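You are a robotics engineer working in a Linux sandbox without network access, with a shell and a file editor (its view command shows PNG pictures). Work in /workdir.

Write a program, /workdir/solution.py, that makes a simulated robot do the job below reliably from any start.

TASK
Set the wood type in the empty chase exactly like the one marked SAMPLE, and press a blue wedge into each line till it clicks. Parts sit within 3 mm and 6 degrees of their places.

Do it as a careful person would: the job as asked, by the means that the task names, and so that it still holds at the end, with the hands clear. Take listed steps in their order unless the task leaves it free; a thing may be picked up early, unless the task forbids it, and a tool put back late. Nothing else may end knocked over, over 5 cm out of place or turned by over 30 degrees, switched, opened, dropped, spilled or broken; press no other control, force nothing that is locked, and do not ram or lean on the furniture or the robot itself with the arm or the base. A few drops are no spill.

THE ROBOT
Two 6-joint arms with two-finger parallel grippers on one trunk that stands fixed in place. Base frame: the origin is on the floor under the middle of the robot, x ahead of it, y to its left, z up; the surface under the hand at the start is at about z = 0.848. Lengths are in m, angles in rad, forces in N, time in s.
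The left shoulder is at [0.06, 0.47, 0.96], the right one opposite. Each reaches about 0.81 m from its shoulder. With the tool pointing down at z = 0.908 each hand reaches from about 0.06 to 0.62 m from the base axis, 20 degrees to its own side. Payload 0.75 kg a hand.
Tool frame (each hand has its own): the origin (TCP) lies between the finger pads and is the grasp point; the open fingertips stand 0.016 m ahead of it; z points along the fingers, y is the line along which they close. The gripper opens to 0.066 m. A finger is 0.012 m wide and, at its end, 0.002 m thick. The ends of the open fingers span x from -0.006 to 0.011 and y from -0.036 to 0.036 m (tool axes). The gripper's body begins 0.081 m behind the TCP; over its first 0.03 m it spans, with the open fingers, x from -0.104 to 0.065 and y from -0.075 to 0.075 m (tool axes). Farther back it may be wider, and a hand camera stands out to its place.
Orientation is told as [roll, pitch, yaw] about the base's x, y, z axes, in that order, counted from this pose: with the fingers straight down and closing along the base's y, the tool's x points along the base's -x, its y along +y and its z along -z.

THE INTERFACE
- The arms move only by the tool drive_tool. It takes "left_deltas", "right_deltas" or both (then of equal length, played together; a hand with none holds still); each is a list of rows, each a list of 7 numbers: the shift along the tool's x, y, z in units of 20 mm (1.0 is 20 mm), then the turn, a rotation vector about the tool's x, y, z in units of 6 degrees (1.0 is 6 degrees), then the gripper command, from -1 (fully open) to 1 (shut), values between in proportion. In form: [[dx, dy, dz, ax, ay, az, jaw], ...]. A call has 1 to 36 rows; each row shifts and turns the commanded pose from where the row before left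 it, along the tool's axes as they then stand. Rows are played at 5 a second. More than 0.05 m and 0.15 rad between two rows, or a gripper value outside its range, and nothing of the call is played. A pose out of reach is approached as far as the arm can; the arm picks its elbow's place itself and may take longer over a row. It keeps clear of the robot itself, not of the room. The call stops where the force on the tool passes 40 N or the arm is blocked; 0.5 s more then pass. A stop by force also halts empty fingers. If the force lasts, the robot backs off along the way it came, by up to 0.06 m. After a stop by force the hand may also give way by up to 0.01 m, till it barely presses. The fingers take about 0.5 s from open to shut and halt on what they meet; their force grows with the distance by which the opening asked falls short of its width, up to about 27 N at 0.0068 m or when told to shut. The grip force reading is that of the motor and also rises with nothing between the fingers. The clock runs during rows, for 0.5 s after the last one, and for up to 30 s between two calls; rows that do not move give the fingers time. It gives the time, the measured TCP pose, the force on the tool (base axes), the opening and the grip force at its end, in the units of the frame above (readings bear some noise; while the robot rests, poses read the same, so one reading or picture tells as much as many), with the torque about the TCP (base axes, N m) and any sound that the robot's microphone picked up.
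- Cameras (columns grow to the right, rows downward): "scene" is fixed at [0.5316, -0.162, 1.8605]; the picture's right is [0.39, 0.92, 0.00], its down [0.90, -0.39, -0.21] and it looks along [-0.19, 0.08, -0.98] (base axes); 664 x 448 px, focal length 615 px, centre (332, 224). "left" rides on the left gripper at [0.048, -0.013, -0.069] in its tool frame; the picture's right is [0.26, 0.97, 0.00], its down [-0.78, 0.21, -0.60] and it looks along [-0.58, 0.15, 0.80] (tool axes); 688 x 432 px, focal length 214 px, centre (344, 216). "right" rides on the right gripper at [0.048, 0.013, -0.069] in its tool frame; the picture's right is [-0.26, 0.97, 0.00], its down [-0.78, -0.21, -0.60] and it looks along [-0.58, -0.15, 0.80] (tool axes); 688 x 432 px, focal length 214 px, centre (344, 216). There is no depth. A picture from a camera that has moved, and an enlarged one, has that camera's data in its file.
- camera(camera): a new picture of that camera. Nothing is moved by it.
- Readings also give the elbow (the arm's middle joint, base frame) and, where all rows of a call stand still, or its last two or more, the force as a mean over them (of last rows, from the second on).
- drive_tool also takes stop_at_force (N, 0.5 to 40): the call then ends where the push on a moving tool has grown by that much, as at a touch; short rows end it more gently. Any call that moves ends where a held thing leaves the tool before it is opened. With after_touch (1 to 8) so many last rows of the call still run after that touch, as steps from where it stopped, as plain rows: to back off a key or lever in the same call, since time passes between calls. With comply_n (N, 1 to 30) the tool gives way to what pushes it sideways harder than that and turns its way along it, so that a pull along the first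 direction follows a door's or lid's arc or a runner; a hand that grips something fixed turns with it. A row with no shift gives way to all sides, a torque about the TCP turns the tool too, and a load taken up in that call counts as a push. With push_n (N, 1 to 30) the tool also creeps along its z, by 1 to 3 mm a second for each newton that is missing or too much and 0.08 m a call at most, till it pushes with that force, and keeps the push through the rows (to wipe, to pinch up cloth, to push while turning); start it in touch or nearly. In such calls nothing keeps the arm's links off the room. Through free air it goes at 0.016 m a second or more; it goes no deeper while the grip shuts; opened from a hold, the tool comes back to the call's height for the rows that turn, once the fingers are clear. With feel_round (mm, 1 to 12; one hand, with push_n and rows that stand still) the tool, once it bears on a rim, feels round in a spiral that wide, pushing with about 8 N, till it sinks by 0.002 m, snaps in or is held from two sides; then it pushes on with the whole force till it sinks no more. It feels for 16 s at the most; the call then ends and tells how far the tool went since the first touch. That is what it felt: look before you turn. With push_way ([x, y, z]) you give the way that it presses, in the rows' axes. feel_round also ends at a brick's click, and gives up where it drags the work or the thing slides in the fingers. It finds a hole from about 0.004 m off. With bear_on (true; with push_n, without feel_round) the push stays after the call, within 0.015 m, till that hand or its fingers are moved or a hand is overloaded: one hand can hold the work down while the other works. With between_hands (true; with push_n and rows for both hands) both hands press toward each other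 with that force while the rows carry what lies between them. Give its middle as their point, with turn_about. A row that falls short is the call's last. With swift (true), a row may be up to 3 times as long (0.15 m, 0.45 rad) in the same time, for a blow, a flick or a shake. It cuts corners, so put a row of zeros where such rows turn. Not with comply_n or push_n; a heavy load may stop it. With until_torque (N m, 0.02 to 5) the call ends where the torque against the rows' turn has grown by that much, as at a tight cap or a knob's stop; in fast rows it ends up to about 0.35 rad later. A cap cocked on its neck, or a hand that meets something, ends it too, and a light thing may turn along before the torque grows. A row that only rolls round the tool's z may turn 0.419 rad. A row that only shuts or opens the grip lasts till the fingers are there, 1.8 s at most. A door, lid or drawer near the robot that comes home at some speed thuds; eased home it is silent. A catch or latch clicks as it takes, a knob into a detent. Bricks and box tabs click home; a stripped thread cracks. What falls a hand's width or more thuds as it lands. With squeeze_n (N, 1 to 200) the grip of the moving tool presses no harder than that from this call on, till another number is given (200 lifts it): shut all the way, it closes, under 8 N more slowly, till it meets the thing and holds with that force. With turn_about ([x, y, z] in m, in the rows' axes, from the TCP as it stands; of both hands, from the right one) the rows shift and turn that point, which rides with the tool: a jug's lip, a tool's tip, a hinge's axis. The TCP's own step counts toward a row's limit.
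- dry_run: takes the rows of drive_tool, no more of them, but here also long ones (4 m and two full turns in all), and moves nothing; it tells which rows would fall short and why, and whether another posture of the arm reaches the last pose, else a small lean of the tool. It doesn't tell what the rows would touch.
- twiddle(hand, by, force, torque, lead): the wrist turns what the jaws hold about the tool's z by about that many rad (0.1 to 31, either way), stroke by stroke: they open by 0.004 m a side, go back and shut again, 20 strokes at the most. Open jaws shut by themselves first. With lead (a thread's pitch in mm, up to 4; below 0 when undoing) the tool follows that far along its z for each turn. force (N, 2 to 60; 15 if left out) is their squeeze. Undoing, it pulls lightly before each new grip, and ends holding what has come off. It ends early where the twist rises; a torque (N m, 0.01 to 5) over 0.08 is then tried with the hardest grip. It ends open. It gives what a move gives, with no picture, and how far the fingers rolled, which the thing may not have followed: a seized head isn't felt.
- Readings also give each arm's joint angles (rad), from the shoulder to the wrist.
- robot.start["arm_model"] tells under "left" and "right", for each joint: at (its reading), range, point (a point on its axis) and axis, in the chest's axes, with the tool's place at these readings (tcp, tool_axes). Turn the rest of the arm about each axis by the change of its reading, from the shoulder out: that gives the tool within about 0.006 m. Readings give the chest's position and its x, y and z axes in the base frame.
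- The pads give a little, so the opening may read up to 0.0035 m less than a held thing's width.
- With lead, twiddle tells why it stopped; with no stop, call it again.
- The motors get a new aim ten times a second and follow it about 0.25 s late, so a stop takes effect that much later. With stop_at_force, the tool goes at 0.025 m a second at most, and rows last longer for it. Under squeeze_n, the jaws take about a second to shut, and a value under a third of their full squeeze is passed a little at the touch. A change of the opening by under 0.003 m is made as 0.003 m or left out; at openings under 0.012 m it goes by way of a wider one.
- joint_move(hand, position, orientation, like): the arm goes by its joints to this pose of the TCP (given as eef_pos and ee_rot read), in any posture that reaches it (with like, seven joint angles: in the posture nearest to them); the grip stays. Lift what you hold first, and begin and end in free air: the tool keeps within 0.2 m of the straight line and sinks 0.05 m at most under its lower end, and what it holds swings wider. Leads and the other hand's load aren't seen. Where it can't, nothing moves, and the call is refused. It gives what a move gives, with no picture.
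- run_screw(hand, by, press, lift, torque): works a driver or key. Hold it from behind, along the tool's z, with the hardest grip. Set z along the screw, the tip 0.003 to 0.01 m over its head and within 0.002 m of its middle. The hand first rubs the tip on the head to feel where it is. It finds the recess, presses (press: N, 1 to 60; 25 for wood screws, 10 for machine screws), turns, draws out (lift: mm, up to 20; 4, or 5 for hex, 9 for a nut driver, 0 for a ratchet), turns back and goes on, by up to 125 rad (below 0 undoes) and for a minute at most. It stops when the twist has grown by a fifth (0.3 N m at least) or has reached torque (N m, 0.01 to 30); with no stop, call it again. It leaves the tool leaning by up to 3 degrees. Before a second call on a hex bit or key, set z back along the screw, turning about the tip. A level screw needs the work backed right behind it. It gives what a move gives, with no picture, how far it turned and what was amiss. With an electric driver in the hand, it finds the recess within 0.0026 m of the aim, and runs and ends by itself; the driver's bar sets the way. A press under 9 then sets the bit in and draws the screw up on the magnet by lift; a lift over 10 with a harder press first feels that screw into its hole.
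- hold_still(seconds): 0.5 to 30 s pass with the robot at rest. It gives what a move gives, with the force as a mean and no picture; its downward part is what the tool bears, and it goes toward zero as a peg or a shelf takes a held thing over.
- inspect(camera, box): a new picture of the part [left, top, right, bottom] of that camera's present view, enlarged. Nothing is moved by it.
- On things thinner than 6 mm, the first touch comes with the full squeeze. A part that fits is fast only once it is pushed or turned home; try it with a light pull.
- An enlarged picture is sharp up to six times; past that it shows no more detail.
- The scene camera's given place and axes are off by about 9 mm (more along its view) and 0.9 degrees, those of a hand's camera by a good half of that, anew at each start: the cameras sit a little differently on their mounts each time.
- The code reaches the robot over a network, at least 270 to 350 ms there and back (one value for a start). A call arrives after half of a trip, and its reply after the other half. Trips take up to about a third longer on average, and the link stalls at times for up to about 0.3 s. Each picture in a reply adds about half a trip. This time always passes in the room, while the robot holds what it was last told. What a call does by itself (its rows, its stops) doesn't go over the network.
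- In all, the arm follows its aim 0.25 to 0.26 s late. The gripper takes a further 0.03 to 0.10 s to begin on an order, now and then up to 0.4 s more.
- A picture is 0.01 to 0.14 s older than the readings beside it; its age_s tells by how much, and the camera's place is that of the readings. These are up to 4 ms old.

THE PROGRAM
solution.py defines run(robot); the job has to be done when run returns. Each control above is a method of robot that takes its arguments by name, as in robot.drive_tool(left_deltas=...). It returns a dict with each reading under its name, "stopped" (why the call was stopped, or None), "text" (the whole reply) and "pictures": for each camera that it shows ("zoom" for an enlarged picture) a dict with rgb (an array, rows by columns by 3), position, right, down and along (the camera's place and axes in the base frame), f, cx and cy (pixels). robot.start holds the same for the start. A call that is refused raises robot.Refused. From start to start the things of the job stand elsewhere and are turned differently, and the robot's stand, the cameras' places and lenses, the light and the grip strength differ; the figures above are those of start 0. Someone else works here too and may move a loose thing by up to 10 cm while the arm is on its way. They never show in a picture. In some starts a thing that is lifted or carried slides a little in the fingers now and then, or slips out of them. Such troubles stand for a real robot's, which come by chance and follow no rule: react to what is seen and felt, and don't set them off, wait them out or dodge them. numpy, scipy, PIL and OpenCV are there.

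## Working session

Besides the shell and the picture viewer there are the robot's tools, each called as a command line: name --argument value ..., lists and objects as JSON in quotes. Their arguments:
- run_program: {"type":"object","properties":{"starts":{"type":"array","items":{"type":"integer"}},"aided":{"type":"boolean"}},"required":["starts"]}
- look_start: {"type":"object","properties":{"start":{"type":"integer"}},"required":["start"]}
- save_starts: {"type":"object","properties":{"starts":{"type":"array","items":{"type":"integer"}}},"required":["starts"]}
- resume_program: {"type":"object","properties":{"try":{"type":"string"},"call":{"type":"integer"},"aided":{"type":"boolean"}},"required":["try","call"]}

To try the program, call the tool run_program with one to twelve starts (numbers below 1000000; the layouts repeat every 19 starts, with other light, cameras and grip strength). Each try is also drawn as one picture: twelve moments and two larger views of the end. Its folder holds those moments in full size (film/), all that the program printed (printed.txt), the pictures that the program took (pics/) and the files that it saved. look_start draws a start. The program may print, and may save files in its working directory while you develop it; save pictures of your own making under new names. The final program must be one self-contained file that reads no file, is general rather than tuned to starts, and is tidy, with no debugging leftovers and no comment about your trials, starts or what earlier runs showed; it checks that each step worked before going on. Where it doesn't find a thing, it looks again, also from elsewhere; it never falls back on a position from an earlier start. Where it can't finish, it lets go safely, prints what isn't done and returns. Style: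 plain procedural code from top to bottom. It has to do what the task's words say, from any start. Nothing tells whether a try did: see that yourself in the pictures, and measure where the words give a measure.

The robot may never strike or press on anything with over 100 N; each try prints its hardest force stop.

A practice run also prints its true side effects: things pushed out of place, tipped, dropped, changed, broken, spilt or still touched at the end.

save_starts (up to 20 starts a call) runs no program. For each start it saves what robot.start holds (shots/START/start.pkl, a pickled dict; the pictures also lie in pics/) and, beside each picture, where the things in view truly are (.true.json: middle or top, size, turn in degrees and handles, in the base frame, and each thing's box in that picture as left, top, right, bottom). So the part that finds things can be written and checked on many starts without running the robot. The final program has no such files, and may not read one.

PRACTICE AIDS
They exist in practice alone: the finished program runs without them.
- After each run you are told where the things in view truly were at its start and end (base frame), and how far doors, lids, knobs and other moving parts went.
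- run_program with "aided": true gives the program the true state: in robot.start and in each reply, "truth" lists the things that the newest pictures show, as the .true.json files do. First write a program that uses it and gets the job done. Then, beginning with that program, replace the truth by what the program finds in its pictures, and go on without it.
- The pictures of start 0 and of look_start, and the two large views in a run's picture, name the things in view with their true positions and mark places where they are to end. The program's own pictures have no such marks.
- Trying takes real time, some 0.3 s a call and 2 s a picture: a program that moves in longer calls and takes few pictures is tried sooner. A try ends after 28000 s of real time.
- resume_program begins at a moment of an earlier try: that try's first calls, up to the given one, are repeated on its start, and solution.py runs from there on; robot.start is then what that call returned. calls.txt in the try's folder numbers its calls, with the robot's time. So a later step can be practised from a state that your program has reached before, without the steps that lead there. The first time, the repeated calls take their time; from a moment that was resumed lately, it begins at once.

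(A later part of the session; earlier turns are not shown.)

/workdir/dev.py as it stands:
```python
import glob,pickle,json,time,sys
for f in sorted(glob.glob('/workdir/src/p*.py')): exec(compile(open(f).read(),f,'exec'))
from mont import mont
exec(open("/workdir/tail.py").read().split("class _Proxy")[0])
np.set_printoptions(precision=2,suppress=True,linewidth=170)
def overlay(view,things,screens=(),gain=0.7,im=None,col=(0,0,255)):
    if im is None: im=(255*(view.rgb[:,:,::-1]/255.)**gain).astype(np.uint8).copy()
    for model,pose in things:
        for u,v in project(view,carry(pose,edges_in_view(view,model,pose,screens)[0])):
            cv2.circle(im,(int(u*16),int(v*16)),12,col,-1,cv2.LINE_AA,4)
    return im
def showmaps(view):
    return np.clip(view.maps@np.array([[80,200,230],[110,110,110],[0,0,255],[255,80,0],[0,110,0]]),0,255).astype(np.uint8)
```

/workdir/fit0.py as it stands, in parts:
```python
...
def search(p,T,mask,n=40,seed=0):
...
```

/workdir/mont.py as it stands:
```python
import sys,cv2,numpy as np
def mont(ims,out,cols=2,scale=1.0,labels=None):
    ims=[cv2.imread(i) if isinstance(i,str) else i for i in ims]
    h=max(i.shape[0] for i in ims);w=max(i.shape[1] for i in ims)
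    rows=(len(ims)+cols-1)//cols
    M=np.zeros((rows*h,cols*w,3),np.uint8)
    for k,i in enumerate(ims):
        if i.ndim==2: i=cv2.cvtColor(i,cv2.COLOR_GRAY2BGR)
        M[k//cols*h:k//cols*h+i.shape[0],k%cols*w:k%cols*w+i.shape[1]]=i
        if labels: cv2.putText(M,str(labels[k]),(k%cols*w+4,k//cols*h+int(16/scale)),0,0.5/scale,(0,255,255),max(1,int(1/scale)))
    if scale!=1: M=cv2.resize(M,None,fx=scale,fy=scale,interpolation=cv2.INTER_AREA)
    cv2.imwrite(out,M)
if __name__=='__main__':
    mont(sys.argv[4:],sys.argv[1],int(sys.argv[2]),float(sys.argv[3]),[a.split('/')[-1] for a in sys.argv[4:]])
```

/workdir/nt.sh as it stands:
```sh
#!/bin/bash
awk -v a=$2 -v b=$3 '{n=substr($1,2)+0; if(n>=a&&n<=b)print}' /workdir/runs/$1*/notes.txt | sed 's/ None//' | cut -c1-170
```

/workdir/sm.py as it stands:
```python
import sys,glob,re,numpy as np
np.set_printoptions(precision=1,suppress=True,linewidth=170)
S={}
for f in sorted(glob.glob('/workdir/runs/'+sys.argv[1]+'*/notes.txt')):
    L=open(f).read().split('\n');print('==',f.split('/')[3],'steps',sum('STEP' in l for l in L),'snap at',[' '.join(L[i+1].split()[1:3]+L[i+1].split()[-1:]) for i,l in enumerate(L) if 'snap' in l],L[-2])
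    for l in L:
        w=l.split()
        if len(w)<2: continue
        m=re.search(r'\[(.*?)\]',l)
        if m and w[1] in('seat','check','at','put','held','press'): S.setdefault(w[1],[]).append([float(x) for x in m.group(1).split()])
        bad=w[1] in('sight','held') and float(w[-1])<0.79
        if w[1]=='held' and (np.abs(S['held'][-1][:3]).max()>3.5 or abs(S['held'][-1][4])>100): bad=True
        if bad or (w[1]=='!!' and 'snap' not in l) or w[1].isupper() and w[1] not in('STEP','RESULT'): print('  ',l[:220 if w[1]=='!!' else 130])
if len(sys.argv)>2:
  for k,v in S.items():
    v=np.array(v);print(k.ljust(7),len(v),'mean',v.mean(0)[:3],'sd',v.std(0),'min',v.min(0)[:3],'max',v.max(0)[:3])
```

```bash
cd /workdir && cp -r src src_v4 && ls runs | tail -15 && python3 sm.py 020 1 | cut -c1-170 | head -150; cat showfit.py t7.py seatlog.py
```

```text
019_start5
019_start8
020_start18
020_start19
020_start21
020_start22
020_start23
020_start24
020_start25
020_start27
020_start28
020_start29
020_start35
020_start36
021_start25
== 020_start18 steps 44 snap at ['press 4 7.20)', 'press 6 15.70)', 'press 2 10.70)'] #1178 cpu 203.27
   #108 RETRY
   #147 sight right 31.49 blur 2.30 [0.0 0.0 0.0 0.0 0.0 0.0] 0.19
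   #147 SETBACK a thing is not where it was last seen
   #533 held left 31.49 [-2.3 0.2 3.6 -0.7 2.7 2.0] 0.91
   #569 SETBACK a thing is not where it was last seen
   #713 held left 16.00 [-2.3 0.4 4.8 0.5 77.1 -4.4] 0.96
   #729 held left 16.00 [0.1 0.2 -3.6 -0.2 121.8 -0.4] 0.94
   #732 held left 16.00 [-2.5 0.0 2.4 0.5 -105.5 -0.1] 0.93
   #751 held left 16.00 [3.4 0.3 -4.4 0.4 -166.9 8.2] 0.94
   #775 held left 16.00 [2.6 0.4 -7.8 2.3 33.0 -11.7] 0.85
   #889 SETBACK a wedge did not click
   #892 UNSOUND [-2.8 1.2 0.0 -0.0 0.0 -2.3] 16.00 0.91
   #915 held right 16.00 [-0.7 -0.2 1.7 -1.1 35.7 2.9] 0.74
   #954 held left 16.00 [-5.2 0.4 2.1 1.5 -252.3 3.8] 0.96
   #1102 RETRY
   #1111 RETRY
   #1120 RETRY
   #1121 SETBACK a part did not go into its line
   #1177 DONE
== 020_start19 steps 31 snap at ['press 6 12.30)', 'press 8 15.20)', 'press 4 11.40)'] #759 cpu 87.05
   #758 DONE
== 020_start21 steps 40 snap at ['press 10 22.90)', 'press 8 14.00)', 'press 10 20.10)'] #952 cpu 107.30
   #91 held left 26.77 [3.9 0.1 -6.0 2.7 20.7 -3.2] 0.89
   #482 sight right 29.07 blur 2.30 [0.0 0.0 0.0 0.0 0.0 0.0] 0.20
   #482 SETBACK a thing is not where it was last seen
   #585 held right 24.55 [1.1 -0.0 -4.2 -1.5 30.6 3.4] 0.85
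   #951 DONE
== 020_start22 steps 38 snap at ['press 4 10.50)', 'press 6 17.10)', 'press 0 13.10)'] #905 cpu 113.40
   #96 held right 27.09 [2.9 -0.1 -3.9 -1.1 -22.8 -1.9] 0.99
   #104 RETRY
   #112 RETRY
   #121 RETRY
   #122 SETBACK a part did not go into its line
   #387 sight right 23.14 blur 2.12 [0.0 0.0 0.0 0.0 0.0 0.0] 0.26
   #387 SETBACK a thing is not where it was last seen
   #524 held left 19.12 [0.8 0.1 -1.1 -0.4 175.2 1.1] 0.87
   #860 held left 16.00 [0.0 0.0 0.0 0.0 -0.0 -0.0] 0.00
   #862 held left 16.00 [0.0 -0.0 -0.0 -0.0 -0.0 0.0] 0.00
   #904 DONE
== 020_start23 steps 50 snap at [] #622 cpu 230.02
   #90 SETBACK a thing is not where it was last seen
   #151 SETBACK a thing is not where it was last seen
   #199 SETBACK a thing is not where it was last seen
   #207 SETBACK a thing is not where it was last seen
   #219 SETBACK a thing is not where it was last seen
   #314 SETBACK a thing is not where it was last seen
   #322 SETBACK a thing is not where it was last seen
   #330 SETBACK a thing is not where it was last seen
   #339 SETBACK a thing is not where it was last seen
   #348 SETBACK a thing is not where it was last seen
   #357 SETBACK a thing is not where it was last seen
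   #365 SETBACK a thing is not where it was last seen
   #373 SETBACK a thing is not where it was last seen
   #381 SETBACK a thing is not where it was last seen
   #390 SETBACK a thing is not where it was last seen
   #399 SETBACK a thing is not where it was last seen
   #408 SETBACK a thing is not where it was last seen
   #416 SETBACK a thing is not where it was last seen
   #425 SETBACK a thing is not where it was last seen
   #434 SETBACK a thing is not where it was last seen
   #443 SETBACK a thing is not where it was last seen
   #453 SETBACK a thing is not where it was last seen
   #462 SETBACK a thing is not where it was last seen
   #470 SETBACK a thing is not where it was last seen
   #478 SETBACK a thing is not where it was last seen
   #487 SETBACK a thing is not where it was last seen
   #496 SETBACK a thing is not where it was last seen
   #504 SETBACK a thing is not where it was last seen
   #513 SETBACK a thing is not where it was last seen
   #522 SETBACK a thing is not where it was last seen
   #530 SETBACK a thing is not where it was last seen
   #538 SETBACK a thing is not where it was last seen
   #546 SETBACK a thing is not where it was last seen
   #554 SETBACK a thing is not where it was last seen
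   #562 SETBACK a thing is not where it was last seen
   #571 SETBACK a thing is not where it was last seen
   #579 SETBACK a thing is not where it was last seen
   #588 SETBACK a thing is not where it was last seen
   #598 SETBACK a thing is not where it was last seen
   #607 SETBACK a thing is not where it was last seen
   #615 SETBACK a thing is not where it was last seen
   #621 DONE
== 020_start24 steps 25 snap at ['press 6 22.80)', 'press 2 15.40)', 'press 4 11.90)'] #652 cpu 69.60
   #129 RETRY
   #651 DONE
== 020_start25 steps 62 snap at ['press 2 14.20)', 'press 12 18.70)', 'press 4 20.60)'] #1518 cpu 276.01
   #95 held right 27.18 [0.2 -0.5 4.1 2.1 18.8 -10.2] 0.97
   #368 held right 13.66 [-3.5 -0.3 5.2 -0.9 32.5 1.7] 0.96
   #399 RETRY
   #537 RETRY
   #546 RETRY
   #639 UNSOUND [-8.4 -0.6 -0.0 0.0 -0.0 0.3] 16.00 0.87
   #648 held right 16.00 [2.9 -0.4 1.6 3.9 -889.6 21.5] 0.76
   #659 UNSOUND [-11.7 -0.9 0.0 -0.0 0.0 -0.0] 19.06 0.90
   #672 held right 26.75 [-3.2 -0.0 3.6 -2.1 15.4 1.0] 0.90
   #682 UNSOUND [-18.9 0.6 0.0 -0.0 -0.0 -18.4] 26.75 0.65
   #727 SETBACK the hand did not get to its place
   #747 SETBACK the hand did not get to its place
   #769 SETBACK the hand did not get to its place
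   #791 SETBACK the hand did not get to its place
   #813 SETBACK the hand did not get to its place
   #835 SETBACK the hand did not get to its place
   #854 !! stopped in row 4 (left hand): the force on the tool passed its limit at 44 N (the readings are from after the stop); the commanded pose is now the measured one
   #854 SETBACK stopped in row 4 (left hand): the force on the tool passed its limit at 44 N (th
   #902 SETBACK the hand did not get to its place
   #924 SETBACK the hand did not get to its place
   #973 SETBACK the fingers missed a part
   #991 SETBACK the fingers missed a part
   #1012 SETBACK the hand did not get to its place
   #1025 SETBACK the hand can't take the pose that a part needs
   #1038 SETBACK the hand can't take the pose that a part needs
   #1057 SETBACK the hand did not get to its place
   #1077 SETBACK the hand did not get to its place
   #1098 !! stopped in row 4 (left hand): the force on the tool passed its limit at 45 N (the readings are from after the stop); the commanded pose is now the measured on
   #1098 SETBACK stopped in row 4 (left hand): the force on the tool passed its limit at 45 N (th
   #1146 held left 16.00 [1.9 0.1 -0.3 -0.4 103.4 0.8] 0.74
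   #1149 held left 16.00 [-0.1 0.1 -0.1 -1.9 55.0 7.8] 0.75
   #1174 held left 16.00 [-1.8 0.9 3.1 -0.8 -155.0 1.1] 0.89
   #1196 held left 16.00 [2.1 0.4 -6.9 3.0 41.5 3.2] 0.88
   #1216 held left 16.00 [2.7 0.4 -5.4 0.6 60.1 -1.3] 0.83
   #1218 held left 16.00 [-4.5 0.7 -7.9 0.7 -572.5 1.4] 0.82
   #1417 SETBACK the hand did not get to its place
   #1447 held left 16.00 [-2.1 0.2 4.3 0.6 63.7 -6.5] 0.90
   #1517 DONE
== 020_start27 steps 30 snap at ['press 6 20.70)', 'press 10 17.80)', 'press 10 18.60)'] #747 cpu 84.19
   #392 sight right 18.76 blur 2.09 [0.0 0.0 0.0 0.0 0.0 0.0] 0.26
   #392 SETBACK a thing is not where it was last seen
   #746 DONE
== 020_start28 steps 48 snap at [] #1626 cpu 1266.44
   #470 sight left 18.98 blur 2.19 [0.0 0.0 0.0 0.0 0.0 0.0] 0.27
   #470 SETBACK a thing is not where it was last seen
   #558 UNSOUND [-9.3 0.4 -0.0 0.0 0.0 -9.8] 13.13 0.83
   #566 SETBACK a thing is not where it was last seen
   #593 SETBACK a thing is not where it was last seen
   #625 SETBACK a thing is not where it was last seen
   #658 SETBACK a thing is not where it was last seen
   #678 SETBACK a thing is not where it was last seen
   #689 SETBACK a thing is not where it was last seen
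   #721 SETBACK a thing is not where it was last seen
   #744 SETBACK a thing is not where it was last seen
   #785 SETBACK the fingers missed a part
   #823 held left 16.00 [-4.7 -0.0 2.9 -1.0 -111.5 2.1] 0.99
   #872 SETBACK the fingers missed a part
   #913 SETBACK the fingers missed a part
   #949 SETBACK a thing is not where it was last seen
   #985 SETBACK a thing is not where it was last seen
   #1021 SETBACK a thing is not where it was last seen
   #1053 SETBACK a thing is not where it was last seen
   #1089 SETBACK a thing is not where it was last seen
exec(open('/workdir/dev.py').read())
import os
_M={}
def stream(fn):
    out=[]
    with open(fn,'rb') as f:
        while True:
            try: out.append(pickle.load(f))
            except Exception: return out
import zlib
class Refused(Exception): pass
def load_job(run,n=None):
    fs=sorted(glob.glob('/workdir/runs/%s/job*.z'%run),key=lambda f:int(f.split('job')[-1][:-2]))
    f=fs[0] if n is None else max((f for f in fs if int(f.split('job')[-1][:-2])<=n),key=lambda f:int(f.split('job')[-1][:-2]))
    return SimpleNamespace(**pickle.loads(zlib.decompress(open(f,'rb').read())))
def load_view(run,n):
    if run not in _M:
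        calls=[k for k,r in enumerate(stream(run+'/log.pkl')) if r[0] in('camera','inspect')]
        files=sorted((f for f in glob.glob(run+'/pics/*.png') if not os.path.basename(f).startswith('000')),key=lambda f:int(os.path.basename(f).split('_')[0]))
        _M[run]=dict(zip(calls[::-1],files[::-1]))
    fn=_M[run][n]
    j=json.load(open(fn[:-4]+'.json'));j=dict(j);j['rgb']=cv2.imread(fn)[:,:,::-1].copy()
    return view_of(j)
def fit_view(run,rec):
    n,tag,pose,tool,opening,m,p,s=rec
    if isinstance(m,tuple):
        if run+'k' not in _M: _M[run+'k']=load_job(run.split('/')[-1]).kinds
        k=[k for k in _M[run+'k'] if k.size[0]==m[0]][0];m=k if m[1] else k.faceless
    v=load_view(run,n);v.pose,v.tool,v.opening=pose,tool,opening
    return v,(m or CH),p,[(SimpleNamespace(corners=c),q) for c,q in s]
CH=chase_model()
if __name__=='__main__':
    run=glob.glob('/workdir/runs/'+sys.argv[1]+'*')[0];ns=[int(a) for a in sys.argv[2:]]
    ims=[]
    recs={r[0]:r for r in stream(run+'/fits.pkl')}
    os.system('rm -f /workdir/v/f.png');pc=[k for k,r in enumerate(stream(run+'/log.pkl')) if r[0] in('camera','inspect')]
    for n in ns:
        n=min(pc,key=lambda k:abs(k-n))
        if n in recs:
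            v,m,p,s=fit_view(run,recs[n]);im=overlay(v,[(m,p)],s)
        else: im=overlay(load_view(run,n),[])
        im=cv2.resize(im,(688,432));cv2.putText(im,str(n),(5,22),0,0.8,(255,255,0),2);ims.append(im)
    c=1 if len(ims)==1 else 2 if len(ims)<=4 else 3
    while len(ims)%c: ims.append(ims[0]*0)
    out=np.vstack([np.hstack(ims[i:i+c]) for i in range(0,len(ims),c)])
    if c==3: out=cv2.resize(out,None,fx=0.7,fy=0.7,interpolation=cv2.INTER_AREA)
    cv2.imwrite('/workdir/v/f.png',out)
exec(open('t4.py').read().split("if __name__=='__main__':\n  for")[0])
for run in sys.argv[1:]:
    job=fake_job(run);G=[];note=lambda *a,**k:G.append(a)
    job.arms={h:SimpleNamespace(errors=np.zeros(16),load=None) for h in SIDE};job.last_put=np.eye(4);job.setbacks=0;job.before=None;job.dice=np.random.default_rng(0)
    read_sample(job,scene_view(job));t=time.time();survey(job);t1=time.time();survey(job);t2=time.time()
    S=[s for l in job.lines for s in l];I=np.array([a[5] for a in G if a[0]=='identify'])
    print(run,'w %.1f'%np.abs(np.array([s.model.size[0]*1e3 for s in S])-TW).max(),[a[1:] for a in G if a[0]=='survey'],len(I),'strays',sum(is_stray(job,p) for p in job.loose),[_fmt(a) for a in G if a[0]=='doubt'],'%.0fs %.1fs'%(t1-t,t2-t1),end=' ')
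    print(sorted((round(a[5][0]),round(a[1])) for a in G if a[0]=='identify')[:5],end=' ');n=worst=0
    try:
      for slot in [s for l in job.lines for s in l[:-1]]+[l[-1] for l in job.lines]:
        while not slot.filled:
            p=plan_step(job,slot);n+=1;worst=max(worst,p.cost);require(np.isfinite(p.cost),'no plan')
            job.loose=others_than(job,p.part)
            if p.final: slot.filled=True
            else: job.loose.append((p.part[0],p.goal))
            assert n<70
        if slot.model.colour==BLUE: plan_press(job,slot)
    except RuntimeError as e: print(e,end=' ')
    print('steps',n,'worst %.1f'%worst,'%.0fs'%(time.time()-t2))
exec(open('/workdir/an.py').read())
import re
np.set_printoptions(precision=1,suppress=True,linewidth=170)
def seats(run):
    """per seating: rows of (along, across, height, roll) after each call, reckoned back from the logged offset"""
    N=open('/workdir/runs/%s/notes.txt'%run).read().split('\n');F=stream('/workdir/runs/%s/fits.pkl'%run)
    T={h:{s.n:s for s in track(run,h)} for h in SIDE};out=[]
    for i,l in enumerate(N):
        w=l.split()
        if len(w)>1 and w[1]=='seat' and N[i-1].split()[1]=='held':
            n=int(w[0][1:]);n0=int(N[i-1].split()[0][1:]);h=N[i-1].split()[2];wd=float(N[i-1].split()[3])
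            r=[r for r in F if r[0]==n0][0];c=[r for r in F if r[0]==n0-1][0]
            grasp=inverse(r[6])@r[3]
            job=load_job(run,n);e=job.arms[h].errors;way=job.lines[0][0].way
            v=np.array([float(x) for x in re.search(r'\[(.*?)\]',l).group(1).split()])/1e3*[way,-1,1,1,1,1]
            P=lambda q:true_tool(h,e,q)@inverse(grasp)
            place=P(T[h][n].q)@inverse(from_twist(v))
            rows=[np.r_[k,(to_twist(inverse(place)@P(T[h][k].q))*1e3*[way,-1,1,1,1,1])[:4],(to_twist(inverse(place)@P(T[h][k].qa))*1e3*[way,-1,1,1,1,1])[:3],T[h][k].r[h+'_contact_force']@place[:3,:3]*[way,-1,1]] for k in range(n0+1,n+2) if k in T[h]]
            out.append(SimpleNamespace(run=run,n=n,hand=h,w=wd,rows=np.array(rows),ok='RETRY' not in N[i+1],q=T[h][n].q))
    return out
if __name__=='__main__':
    for s in seats(sys.argv[1]):
        if str(s.n) in sys.argv[2:]: print(s.n,s.hand,s.w,s.ok,np.round(s.q,2).tolist());print(s.rows[-6:])
```

```bash
cd /workdir && ./nt.sh 020_start18 700 965 | grep -v check | cut -c1-140; cat dev.py; cat t4.py | head -40
```

```text
#703 chase [447.7 -217.4 851.1] -98.79 0.95
#704 survey 3 missing 0
#704 STEP left 16.00 [345.2 181.6] [390.9 12.7] cost 1.00 tilt [15.0 15.0] False [0.0 0.0 1.0] [0.0 0.0 1.0]
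#706 sight left 16.00 blur 2.19 [2.1 -0.3 -0.9 -1.0 -25.2 7.8] 1.00
#708 at grasp [0.3 0.3 0.2 0.6 0.6 -0.6]
#709 shut 28.80 30.00 33.10
#711 held left 16.00 [-2.1 -0.0 1.0 -1.3 -0.2 -0.8] 1.00
#713 held left 16.00 [-2.3 0.4 4.8 0.5 77.1 -4.4] 0.96
#715 put 3.00 [1.3 -0.4 -0.6 2.9 -3.5 2.0] (2.00 -1.60 4.50)
#720 chase [447.7 -217.4 851.1] -98.80 0.95
#722 identify 16.00 [392.5 17.9 863.8] 16.20 [1.0 -0.0 -0.0] [89.0 98.1]
#722 survey 3 missing 0
#722 STEP left 16.00 [392.5 17.9] [397.4 141.4] cost 4.47 tilt [30.5 -39.4] False [1.0 -0.0 -0.0] [0.4 0.0 0.9]
#724 astray left 16.00 blur 2.34 [-3.9 3.0 3.1 17.5 182.7 -134.5] 0.97
#726 at grasp [0.6 0.6 0.1 -0.9 3.5 -8.9]
#727 shut 29.10 30.00 33.30
#729 held left 16.00 [0.1 0.2 -3.6 -0.2 121.8 -0.4] 0.94
#732 held left 16.00 [-2.5 0.0 2.4 0.5 -105.5 -0.1] 0.93
#734 put 3.00 [1.8 -1.6 -0.1 -9.6 -4.2 0.8] (12.90 -6.00 0.80)
#740 chase [447.7 -217.4 851.1] -98.79 0.95
#742 identify 16.00 [391.6 137.7 862.9] 52.89 [1.0 -0.0 0.1] [87.7 99.3]
#742 survey 3 missing 0
#742 STEP left 16.00 [391.6 137.7] [397.1 23.3] cost 4.47 tilt [25.5 -39.4] False [1.0 -0.0 0.1] [0.4 0.0 0.9]
#745 astray left 16.00 blur 5.22 [-7.7 5.5 -1.4 24.5 -15.8 -204.5] 0.92
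#748 at grasp [0.9 0.3 -1.6 -1.3 6.7 -0.3]
#749 shut 29.10 30.00 33.00
#751 held left 16.00 [3.4 0.3 -4.4 0.4 -166.9 8.2] 0.94
#753 held left 16.00 [-0.0 0.1 1.0 0.2 -15.5 3.3] 0.93
#755 put 3.00 [-2.4 -0.4 -2.8 -3.0 1.1 2.1] (0.40 -2.90 4.00)
#756 put 7.00 [-3.3 -0.3 -3.2 -2.2 10.1 -0.4] (2.60 -8.10 11.20)
#761 chase [447.7 -217.4 851.1] -98.79 0.95
#763 identify 16.00 [403.5 14.6 862.8] 164.16 [1.0 -0.0 0.0] [85.2 97.4]
#763 survey 3 missing 0
#763 STEP left 16.00 [403.5 14.6] [416.4 178.0] cost 22.02 tilt [14.9 15.0] False [1.0 -0.0 0.0] [1.0 0.0 -0.0]
#765 astray left 16.00 blur 2.65 [-7.2 -3.2 -1.1 -9.9 89.3 -9.0] 0.96
#772 at grasp [0.6 -0.7 -2.9 3.1 3.4 0.2]
#773 shut 21.00 22.50 32.80
#775 held left 16.00 [2.6 0.4 -7.8 2.3 33.0 -11.7] 0.85
#777 held left 16.00 [0.1 0.4 -0.2 2.5 6.1 -12.3] 0.85
#779 put 3.00 [-2.0 -1.0 0.0 -6.0 1.1 -0.3] (0.90 -2.80 9.40)
#780 put 7.00 [-2.2 -1.1 -0.3 -6.5 -0.8 0.7] (2.90 -3.40 17.70)
#785 chase [447.7 -217.4 851.1] -98.79 0.94
#787 identify 16.00 [409.0 176.0 857.5] -2.07 [0.4 -0.0 0.9] [88.4 97.7]
#787 survey 3 missing 0
#787 STEP left 16.00 [409.0 176.0] [361.1 108.5] cost 0.00 tilt [37.4 15.0] False [0.4 -0.0 0.9] [0.0 0.0 1.0]
#790 astray left 16.00 blur 3.66 [-0.2 4.0 -7.1 63.3 -173.5 -5.4] 0.93
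#796 at grasp [0.6 0.8 -1.0 -2.5 1.2 0.9]
#797 shut 28.80 30.00 32.60
#799 held left 16.00 [0.0 0.4 1.1 -0.0 35.7 -3.9] 0.86
#802 held left 16.00 [-0.8 0.3 1.1 -0.2 10.7 -1.7] 0.84
#804 put 3.00 [0.6 0.9 -2.0 5.7 -4.7 -1.9] (1.40 -2.10 4.20)
#805 put 7.00 [0.3 1.0 -2.7 6.7 -1.7 -1.9] (0.60 -0.90 7.10)
#810 chase [447.7 -217.4 851.1] -98.79 0.95
#812 identify 16.00 [373.9 126.8 863.2] -156.18 [-1.0 -0.0 0.0] [89.0 97.7]
#812 survey 3 missing 0
#812 STEP left 16.00 [373.9 126.8] [433.7 109.6] cost 4.47 tilt [27.7 -39.4] False [-1.0 -0.0 0.0] [-0.4 0.0 0.9]
#815 astray left 16.00 blur 3.62 [4.2 0.6 0.9 -1.2 -115.8 23.4] 0.87
#818 at grasp [0.8 -1.0 -0.2 0.4 1.4 2.2]
#819 shut 28.80 30.00 32.70
#821 held left 16.00 [-0.5 -0.2 2.7 0.4 -11.5 -1.4] 0.85
#823 held left 16.00 [-0.4 -0.2 0.6 1.0 8.7 -2.1] 0.89
#825 put 3.00 [2.5 0.3 -0.8 3.9 -8.4 1.1] (0.80 -0.80 5.10)
#826 put 7.00 [3.0 0.2 -1.9 -1.1 -6.5 3.3] (0.60 -0.70 7.30)
#831 chase [447.7 -217.4 851.1] -98.80 0.94
#833 identify 16.00 [429.5 106.1 855.1] -17.23 [0.0 -0.0 1.0] [98.6 98.6]
#833 survey 3 missing 0
#833 STEP left 16.00 [429.5 106.1] [389.8 12.2] cost 1.00 tilt [15.0 15.0] False [0.0 -0.0 1.0] [0.0 0.0 1.0]
#836 sight left 16.00 blur 2.87 [0.3 -1.7 -7.0 0.3 24.8 1.6] 1.00
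#840 at grasp [-1.0 -0.0 1.3 2.3 -2.5 9.3]
#841 shut 28.80 30.00 33.00
#843 held left 16.00 [-0.2 0.5 -0.5 -1.1 9.3 1.7] 0.98
#846 held left 16.00 [0.0 0.5 -0.1 -1.0 -0.0 1.9] 0.98
#848 put 3.00 [1.2 0.1 -0.4 4.0 -4.8 -2.9] (5.80 -6.60 10.10)
#853 chase [447.7 -217.4 851.0] -98.80 0.94
#855 identify 16.00 [389.5 11.6 855.1] -90.97 [-0.0 -0.0 1.0] [99.4 99.4]
#855 survey 3 missing 0
#855 STEP right 16.00 [389.5 11.6] [509.4 -159.3] cost 0.00 tilt [15.0 15.0] True [-0.0 -0.0 1.0] [0.0 0.0 1.0]
#857 sight right 16.00 blur 2.12 [1.1 -0.2 -5.3 4.7 2.6 -1.2] 1.00
#859 at grasp [0.2 0.3 0.4 4.8 -4.2 -0.0]
#860 shut 28.80 30.00 32.80
#862 held right 16.00 [-1.1 -0.9 0.1 -0.5 9.7 1.0] 0.97
#864 sight right 179.10 blur 2.21 [-0.7 0.1 1.0 -9.4 13.2 -5.4] 0.92
#865 held right 16.00 [-0.0 -0.9 0.0 -0.4 1.2 1.1] 0.97
#871 seat [2.1 1.0 5.4 3.1 10.2 2.1] (-15.70 -8.50 0.90)
#872 seat [2.6 0.1 4.2 3.1 10.2 1.1] (9.60 5.10 14.10)
#873 seat [2.6 -0.1 3.9 11.6 17.4 1.9] (1.40 2.80 14.10)
#879 chase [447.8 -217.4 851.1] -98.83 0.95
#880 survey 2 missing 0
#882 sight right 179.10 blur 2.10 [-0.3 0.0 0.9 2.7 10.6 -0.9] 0.97
#886 press 0 [-0.5 3.9 3.3] (5.90 5.50 7.20)
#887 press 2 [-3.0 6.2 -1.5] (-5.80 1.40 3.50)
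#888 press 4 [-4.6 6.4 -2.2] (10.40 10.40 -1.10)
#889 SETBACK a wedge did not click
#892 chase [447.8 -217.4 851.1] -98.81 0.94
#892 UNSOUND [-2.8 1.2 0.0 -0.0 0.0 -2.3] 16.00 0.91
#894 identify 13.08 [458.4 -152.0 857.1] -98.89 [-0.0 -0.0 1.0] [75.3 75.3]
#895 identify 13.08 [382.7 -192.9 877.1] -17.93 [-0.0 0.0 1.0] [69.2 69.2]
#896 identify 13.08 [511.2 -219.8 877.1] -96.79 [0.0 0.0 1.0] [73.0 73.0]
#897 identify 13.08 [379.7 -203.5 877.1] -21.53 [-0.0 -0.0 1.0] [66.5 66.5]
#898 identify 13.08 [502.6 -246.2 877.1] -5.13 [-0.0 0.0 1.0] [75.7 75.7]
#899 identify 24.57 [402.8 -145.6 877.1] 170.78 [0.0 -0.0 1.0] [75.4 75.4]
#900 identify 13.08 [512.7 -182.4 877.1] -9.73 [0.0 0.0 1.0] [75.5 75.5]
#901 identify 27.21 [406.3 -144.7 877.1] -98.97 [0.0 0.0 1.0] [80.9 80.9]
#902 identify 25.39 [374.1 -260.8 877.1] 81.27 [0.0 -0.0 1.0] [70.0 70.0]
#903 identify 29.29 [488.0 -285.6 877.1] 170.87 [-0.0 -0.0 1.0] [82.0 82.0]
#904 identify 23.36 [406.8 -141.6 876.1] -98.97 [-0.0 -0.0 1.0] [73.2 73.2]
#905 identify 16.00 [511.2 -146.1 876.3] -15.96 [-1.0 0.2 0.0] [88.3 97.7]
#905 survey 3 missing 0
#905 STEP right 16.00 [511.2 -146.1] [428.9 8.3] cost 5.50 tilt [27.7 -39.4] False [-1.0 0.2 0.0] [-0.4 0.0 0.9]
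#907 astray right 16.00 blur 2.20 [-1.8 1.2 3.0 46.0 -73.1 -144.3] 0.90
#910 at grasp [1.3 -0.2 0.1 -0.8 4.0 -0.3]
#911 shut 28.80 30.00 33.00
#913 held right 16.00 [0.1 0.3 1.1 -0.4 55.9 3.3] 0.89
#915 held right 16.00 [-0.7 -0.2 1.7 -1.1 35.7 2.9] 0.74
#917 put 3.00 [0.1 -1.0 0.8 -3.8 -4.3 -1.2] (0.40 -0.80 7.00)
#922 chase [447.8 -217.4 851.1] -98.81 0.95
#924 identify 16.00 [427.0 22.6 855.1] 103.33 [0.0 -0.0 1.0] [99.7 99.7]
#924 survey 3 missing 0
#924 STEP left 16.00 [427.0 22.6] [362.0 13.5] cost 1.00 tilt [15.0 15.0] False [0.0 -0.0 1.0] [0.0 0.0 1.0]
#926 sight left 16.00 blur 2.44 [-1.1 -0.1 -2.3 -4.0 17.6 0.6] 0.99
#930 at grasp [0.0 -0.8 0.8 -4.8 -0.1 -0.0]
#931 shut 28.80 30.00 32.40
#933 held left 16.00 [0.2 0.7 -2.4 -1.2 3.4 2.7] 0.95
#936 held left 16.00 [-0.1 0.9 1.9 2.5 -1.2 -8.1] 0.97
#938 put 3.00 [-0.6 -0.2 -0.0 -0.9 2.7 -3.2] (-3.10 4.00 5.10)
#944 chase [447.7 -217.4 851.1] -98.81 0.95
#946 identify 16.00 [362.2 14.2 877.6] -1.19 [-0.0 -0.0 -1.0] [97.3 97.3]
#946 survey 3 missing 0
#946 STEP left 16.00 [362.2 14.2] [375.5 159.8] cost 26.66 tilt [30.0 -39.4] False [-0.0 -0.0 -1.0] [0.0 -0.9 -0.4]
#948 astray left 16.00 blur 2.29 [0.2 -1.8 -3.8 -297.0 0.5 -6.7] 0.85
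#951 at grasp [-0.8 -0.6 2.4 -3.0 0.4 -3.3]
#952 shut 14.70 16.00 32.60
#954 held left 16.00 [-5.2 0.4 2.1 1.5 -252.3 3.8] 0.96
#957 held left 16.00 [-0.1 0.5 0.2 2.1 -5.9 4.0] 0.92
#959 put 3.00 [0.5 -1.2 -1.5 0.2 -2.4 8.3] (12.90 -7.80 14.70)
#965 chase [447.7 -217.4 851.1] -98.80 0.95
import glob,pickle,json,time,sys
for f in sorted(glob.glob('/workdir/src/p*.py')): exec(compile(open(f).read(),f,'exec'))
from mont import mont
exec(open("/workdir/tail.py").read().split("class _Proxy")[0])
np.set_printoptions(precision=2,suppress=True,linewidth=170)
def overlay(view,things,screens=(),gain=0.7,im=None,col=(0,0,255)):
    if im is None: im=(255*(view.rgb[:,:,::-1]/255.)**gain).astype(np.uint8).copy()
    for model,pose in things:
        for u,v in project(view,carry(pose,edges_in_view(view,model,pose,screens)[0])):
            cv2.circle(im,(int(u*16),int(v*16)),12,col,-1,cv2.LINE_AA,4)
    return im
def showmaps(view):
    return np.clip(view.maps@np.array([[80,200,230],[110,110,110],[0,0,255],[255,80,0],[0,110,0]]),0,255).astype(np.uint8)
exec(open('an.py').read())
TW=np.array([27,29,31,23,24,16,19,23,31,13,29,19,16,24,28,26,31,25,16])
def fake_job(run,n=None):
    robot=Fake(run,n)
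    return SimpleNamespace(robot=robot, reading=robot.start, clicks=0, frame=chase_model(), table=0.85,loose=[], upright=None, lines=[],scene_pose=view_of(robot.start["pictures"]["scene"]).pose)
if __name__=='__main__':
  for run in sys.argv[1:]:
    job=fake_job(run);_note=note;G=[]
    if len(sys.argv)>2: note=lambda *a,**k:G.append(a)
    t=time.time()
    try:
        read_sample(job);S=[s for l in job.lines for s in l];g=[a for a in G if a[0]=='glyph']
        print(run,len({id(s.model) for s in S}),''.join('s' if s.model.symmetric else '-' for s in S)=='-----ss--s-ss-s---s','%.0f'%np.degrees(job.upright),np.round(np.array([s.model.size[0]*1e3 for s in S])-TW,1)[[0,1,2,3,4,6,9,14,15,17]],end=' ')
        if g: print('worst %.0f same %.0f diff %.0f'%(max(a[4][0] for a in g),max(g[k][5][0] for k in (6,7,9,10,11,14)),min(g[k][5][0] for k in (1,2,3,4,5,8,12,13,15))))
    except RuntimeError as e: print(run,e)
    note=_note
```

```bash
cd /workdir && python3 showfit.py 020_start18 713 729 732 751 772 775 
```

```text
(no output)
```

View /workdir/v/f.png

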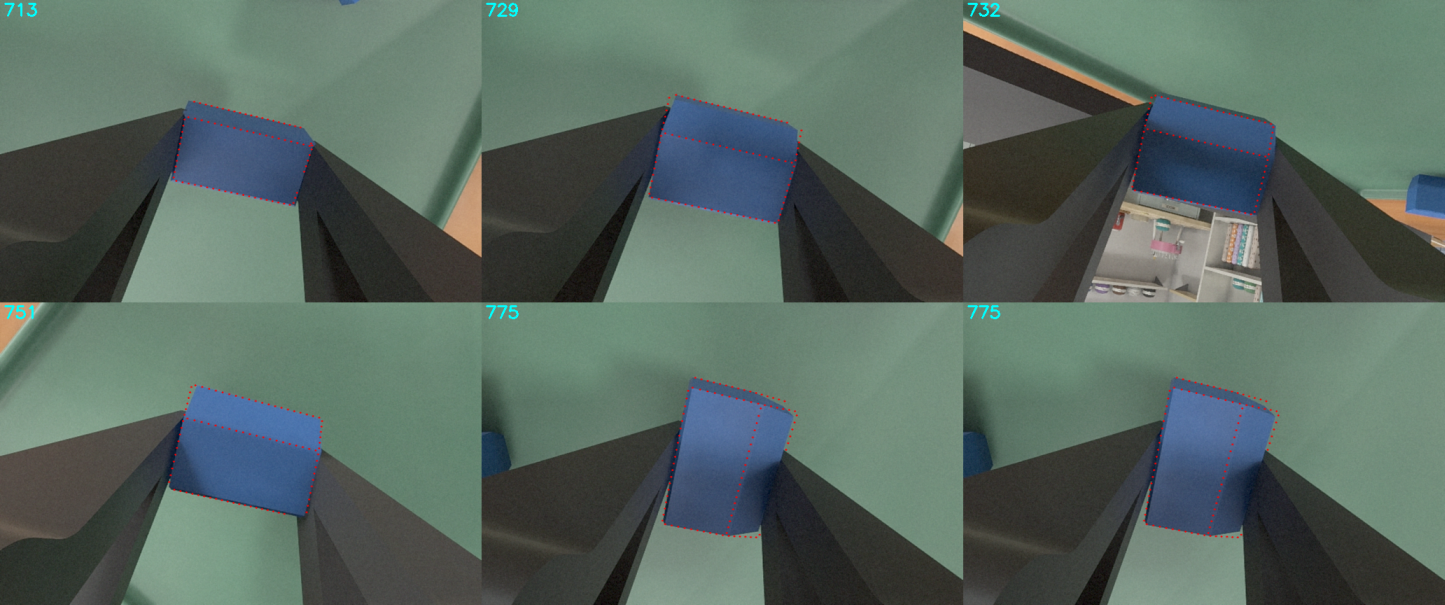

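```bash
cd /workdir && cat > wp.py <<'E'
import glob,re,sys
n=0
for f in sorted(glob.glob('/workdir/runs/0[12]*/notes.txt')):
    if f.split('/')[3][:3]<sys.argv[1]: continue
    L=open(f).read().split('\n')
    idx=[i for i,l in enumerate(L) if ' STEP ' in l]+[len(L)]
    for a,b in zip(idx,idx[1:]):
        w=L[a].split()
        if w[3]=='16.00' and 'False' in L[a] and (L[a].endswith('False') or L[a].replace('-0.0','0.0').endswith('[0.0 0.0 1.0] [0.0 0.0 1.0]')):
            seg=L[a:b]
            if any('INJECT' in l for l in seg): continue
            ids=[l for l in seg if 'identify 16.00' in l];n+=1
            ok=ids and ('0.0 1.0]' in ids[0] or ids[0].count('[')==1)
            if not ok or len(sys.argv)>2:
                print(f.split('/')[3],'OK' if ok else 'BAD')
                for l in seg:
                    if re.search('held|put|identify 16|SETB',l): print('   ',l[:120])
print(n)
E
python3 wp.py 015
```

```text
020_start18 BAD
    #711 held left 16.00 [-2.1 -0.0 1.0 -1.3 -0.2 -0.8] 1.00
    #713 held left 16.00 [-2.3 0.4 4.8 0.5 77.1 -4.4] 0.96
    #715 put 3.00 [1.3 -0.4 -0.6 2.9 -3.5 2.0] (2.00 -1.60 4.50)
    #722 identify 16.00 [392.5 17.9 863.8] 16.20 [1.0 -0.0 -0.0] [89.0 98.1]
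020_start18 BAD
    #933 held left 16.00 [0.2 0.7 -2.4 -1.2 3.4 2.7] 0.95
    #936 held left 16.00 [-0.1 0.9 1.9 2.5 -1.2 -8.1] 0.97
    #938 put 3.00 [-0.6 -0.2 -0.0 -0.9 2.7 -3.2] (-3.10 4.00 5.10)
    #946 identify 16.00 [362.2 14.2 877.6] -1.19 [-0.0 -0.0 -1.0] [97.3 97.3]
020_start28 BAD
    #658 SETBACK a thing is not where it was last seen
    #671 identify 16.00 [530.1 136.6 846.7] -88.00 [0.2 0.4 0.9] [87.3 94.3]
    #672 identify 16.00 [420.9 145.5 871.8] 90.63 [-0.2 0.3 -0.9] [86.4 95.6]
23
```

```bash
cd /workdir && python3 showfit.py 020_start18 711 713 722 946 && cp v/f.png v/f1.png; ./nt.sh 020_start22 852 875; python3 showfit.py 020_start22 856 860 862 870; cat replay.py
```

```text
#852 survey 1 missing 0
#852 STEP left 16.00 [591.1 48.2] [418.8 17.2] cost 2.08 tilt [30.0 30.0] False [-0.0 -0.0 1.0] [0.0 0.0 1.0]
#855 sight left 16.00 blur 2.42 [-0.6 0.0 1.0 1.5 -0.7 1.6] 0.93
#857 at grasp [0.1 0.5 -0.2 3.8 3.1 -2.0]
#858 shut 14.90 16.00 30.30
#860 held left 16.00 [0.0 0.0 0.0 0.0 -0.0 -0.0] 0.00
#862 held left 16.00 [0.0 -0.0 -0.0 -0.0 -0.0 0.0] 0.00
#864 put 3.00 [1.9 0.6 1.0 9.0 -5.8 -2.4] (1.30 -4.80 10.10)
#870 chase [430.4 -180.4 842.0] -84.80 0.94
#870 check [0.0 -0.1 -0.0 0.0 0.0 -2.2] 23.77 0.98
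#870 check [-0.2 -0.0 0.0 0.0 -0.0 -2.5] 28.43 0.97
#870 check [0.6 -0.0 0.0 0.0 0.0 -10.1] 26.38 0.96
#870 check [1.0 -0.3 -0.0 -0.0 0.0 5.0] 31.09 0.95
#870 check [-0.6 0.3 0.0 0.0 0.0 -1.1] 24.94 0.97
#872 identify 16.00 [419.0 15.3 845.9] -97.97 [-0.0 -0.0 1.0] [98.0 98.0]
#872 survey 1 missing 0
#872 STEP right 16.00 [419.0 15.3] [372.6 -118.6] cost 0.06 tilt [20.0 20.0] True [-0.0 -0.0 1.0] [-0.0 -0.0 1.0]
#874 sight right 16.00 blur 2.12 [0.1 -0.2 -1.6 -13.4 12.4 0.5] 0.96
import sys,pickle,numpy as np
exec(open('/workdir/an.py').read())
run,a,b,hand=sys.argv[1],int(sys.argv[2]),int(sys.argv[3]),sys.argv[4]
L=stream('/workdir/runs/%s/log.pkl'%run)
calls=[(n,L[n][0],L[n][1]) for n in range(a+1,b+1) if L[n][0]=='drive_tool']
open('/workdir/solution.py','w').write('''
import cv2,numpy as np
CALLS=%r
def run(robot):
    def snap(n):
        im=np.asarray(robot.inspect(camera=%r,box=[204,118,484,294])['pictures']['zoom']['rgb'])[:,:,::-1].copy()
        cv2.putText(im,str(n),(5,22),0,0.8,(255,255,0),2);cv2.imwrite('r%%04d.png'%%n,im)
    snap(%d)
    for n,name,k in CALLS:
        r=getattr(robot,name)(**k);print(n,r[%r+'_eef_pos'],r[%r+'_contact_force'],r[%r+'_width']);snap(n)
'''%(calls,hand,a,hand,hand,hand))
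```

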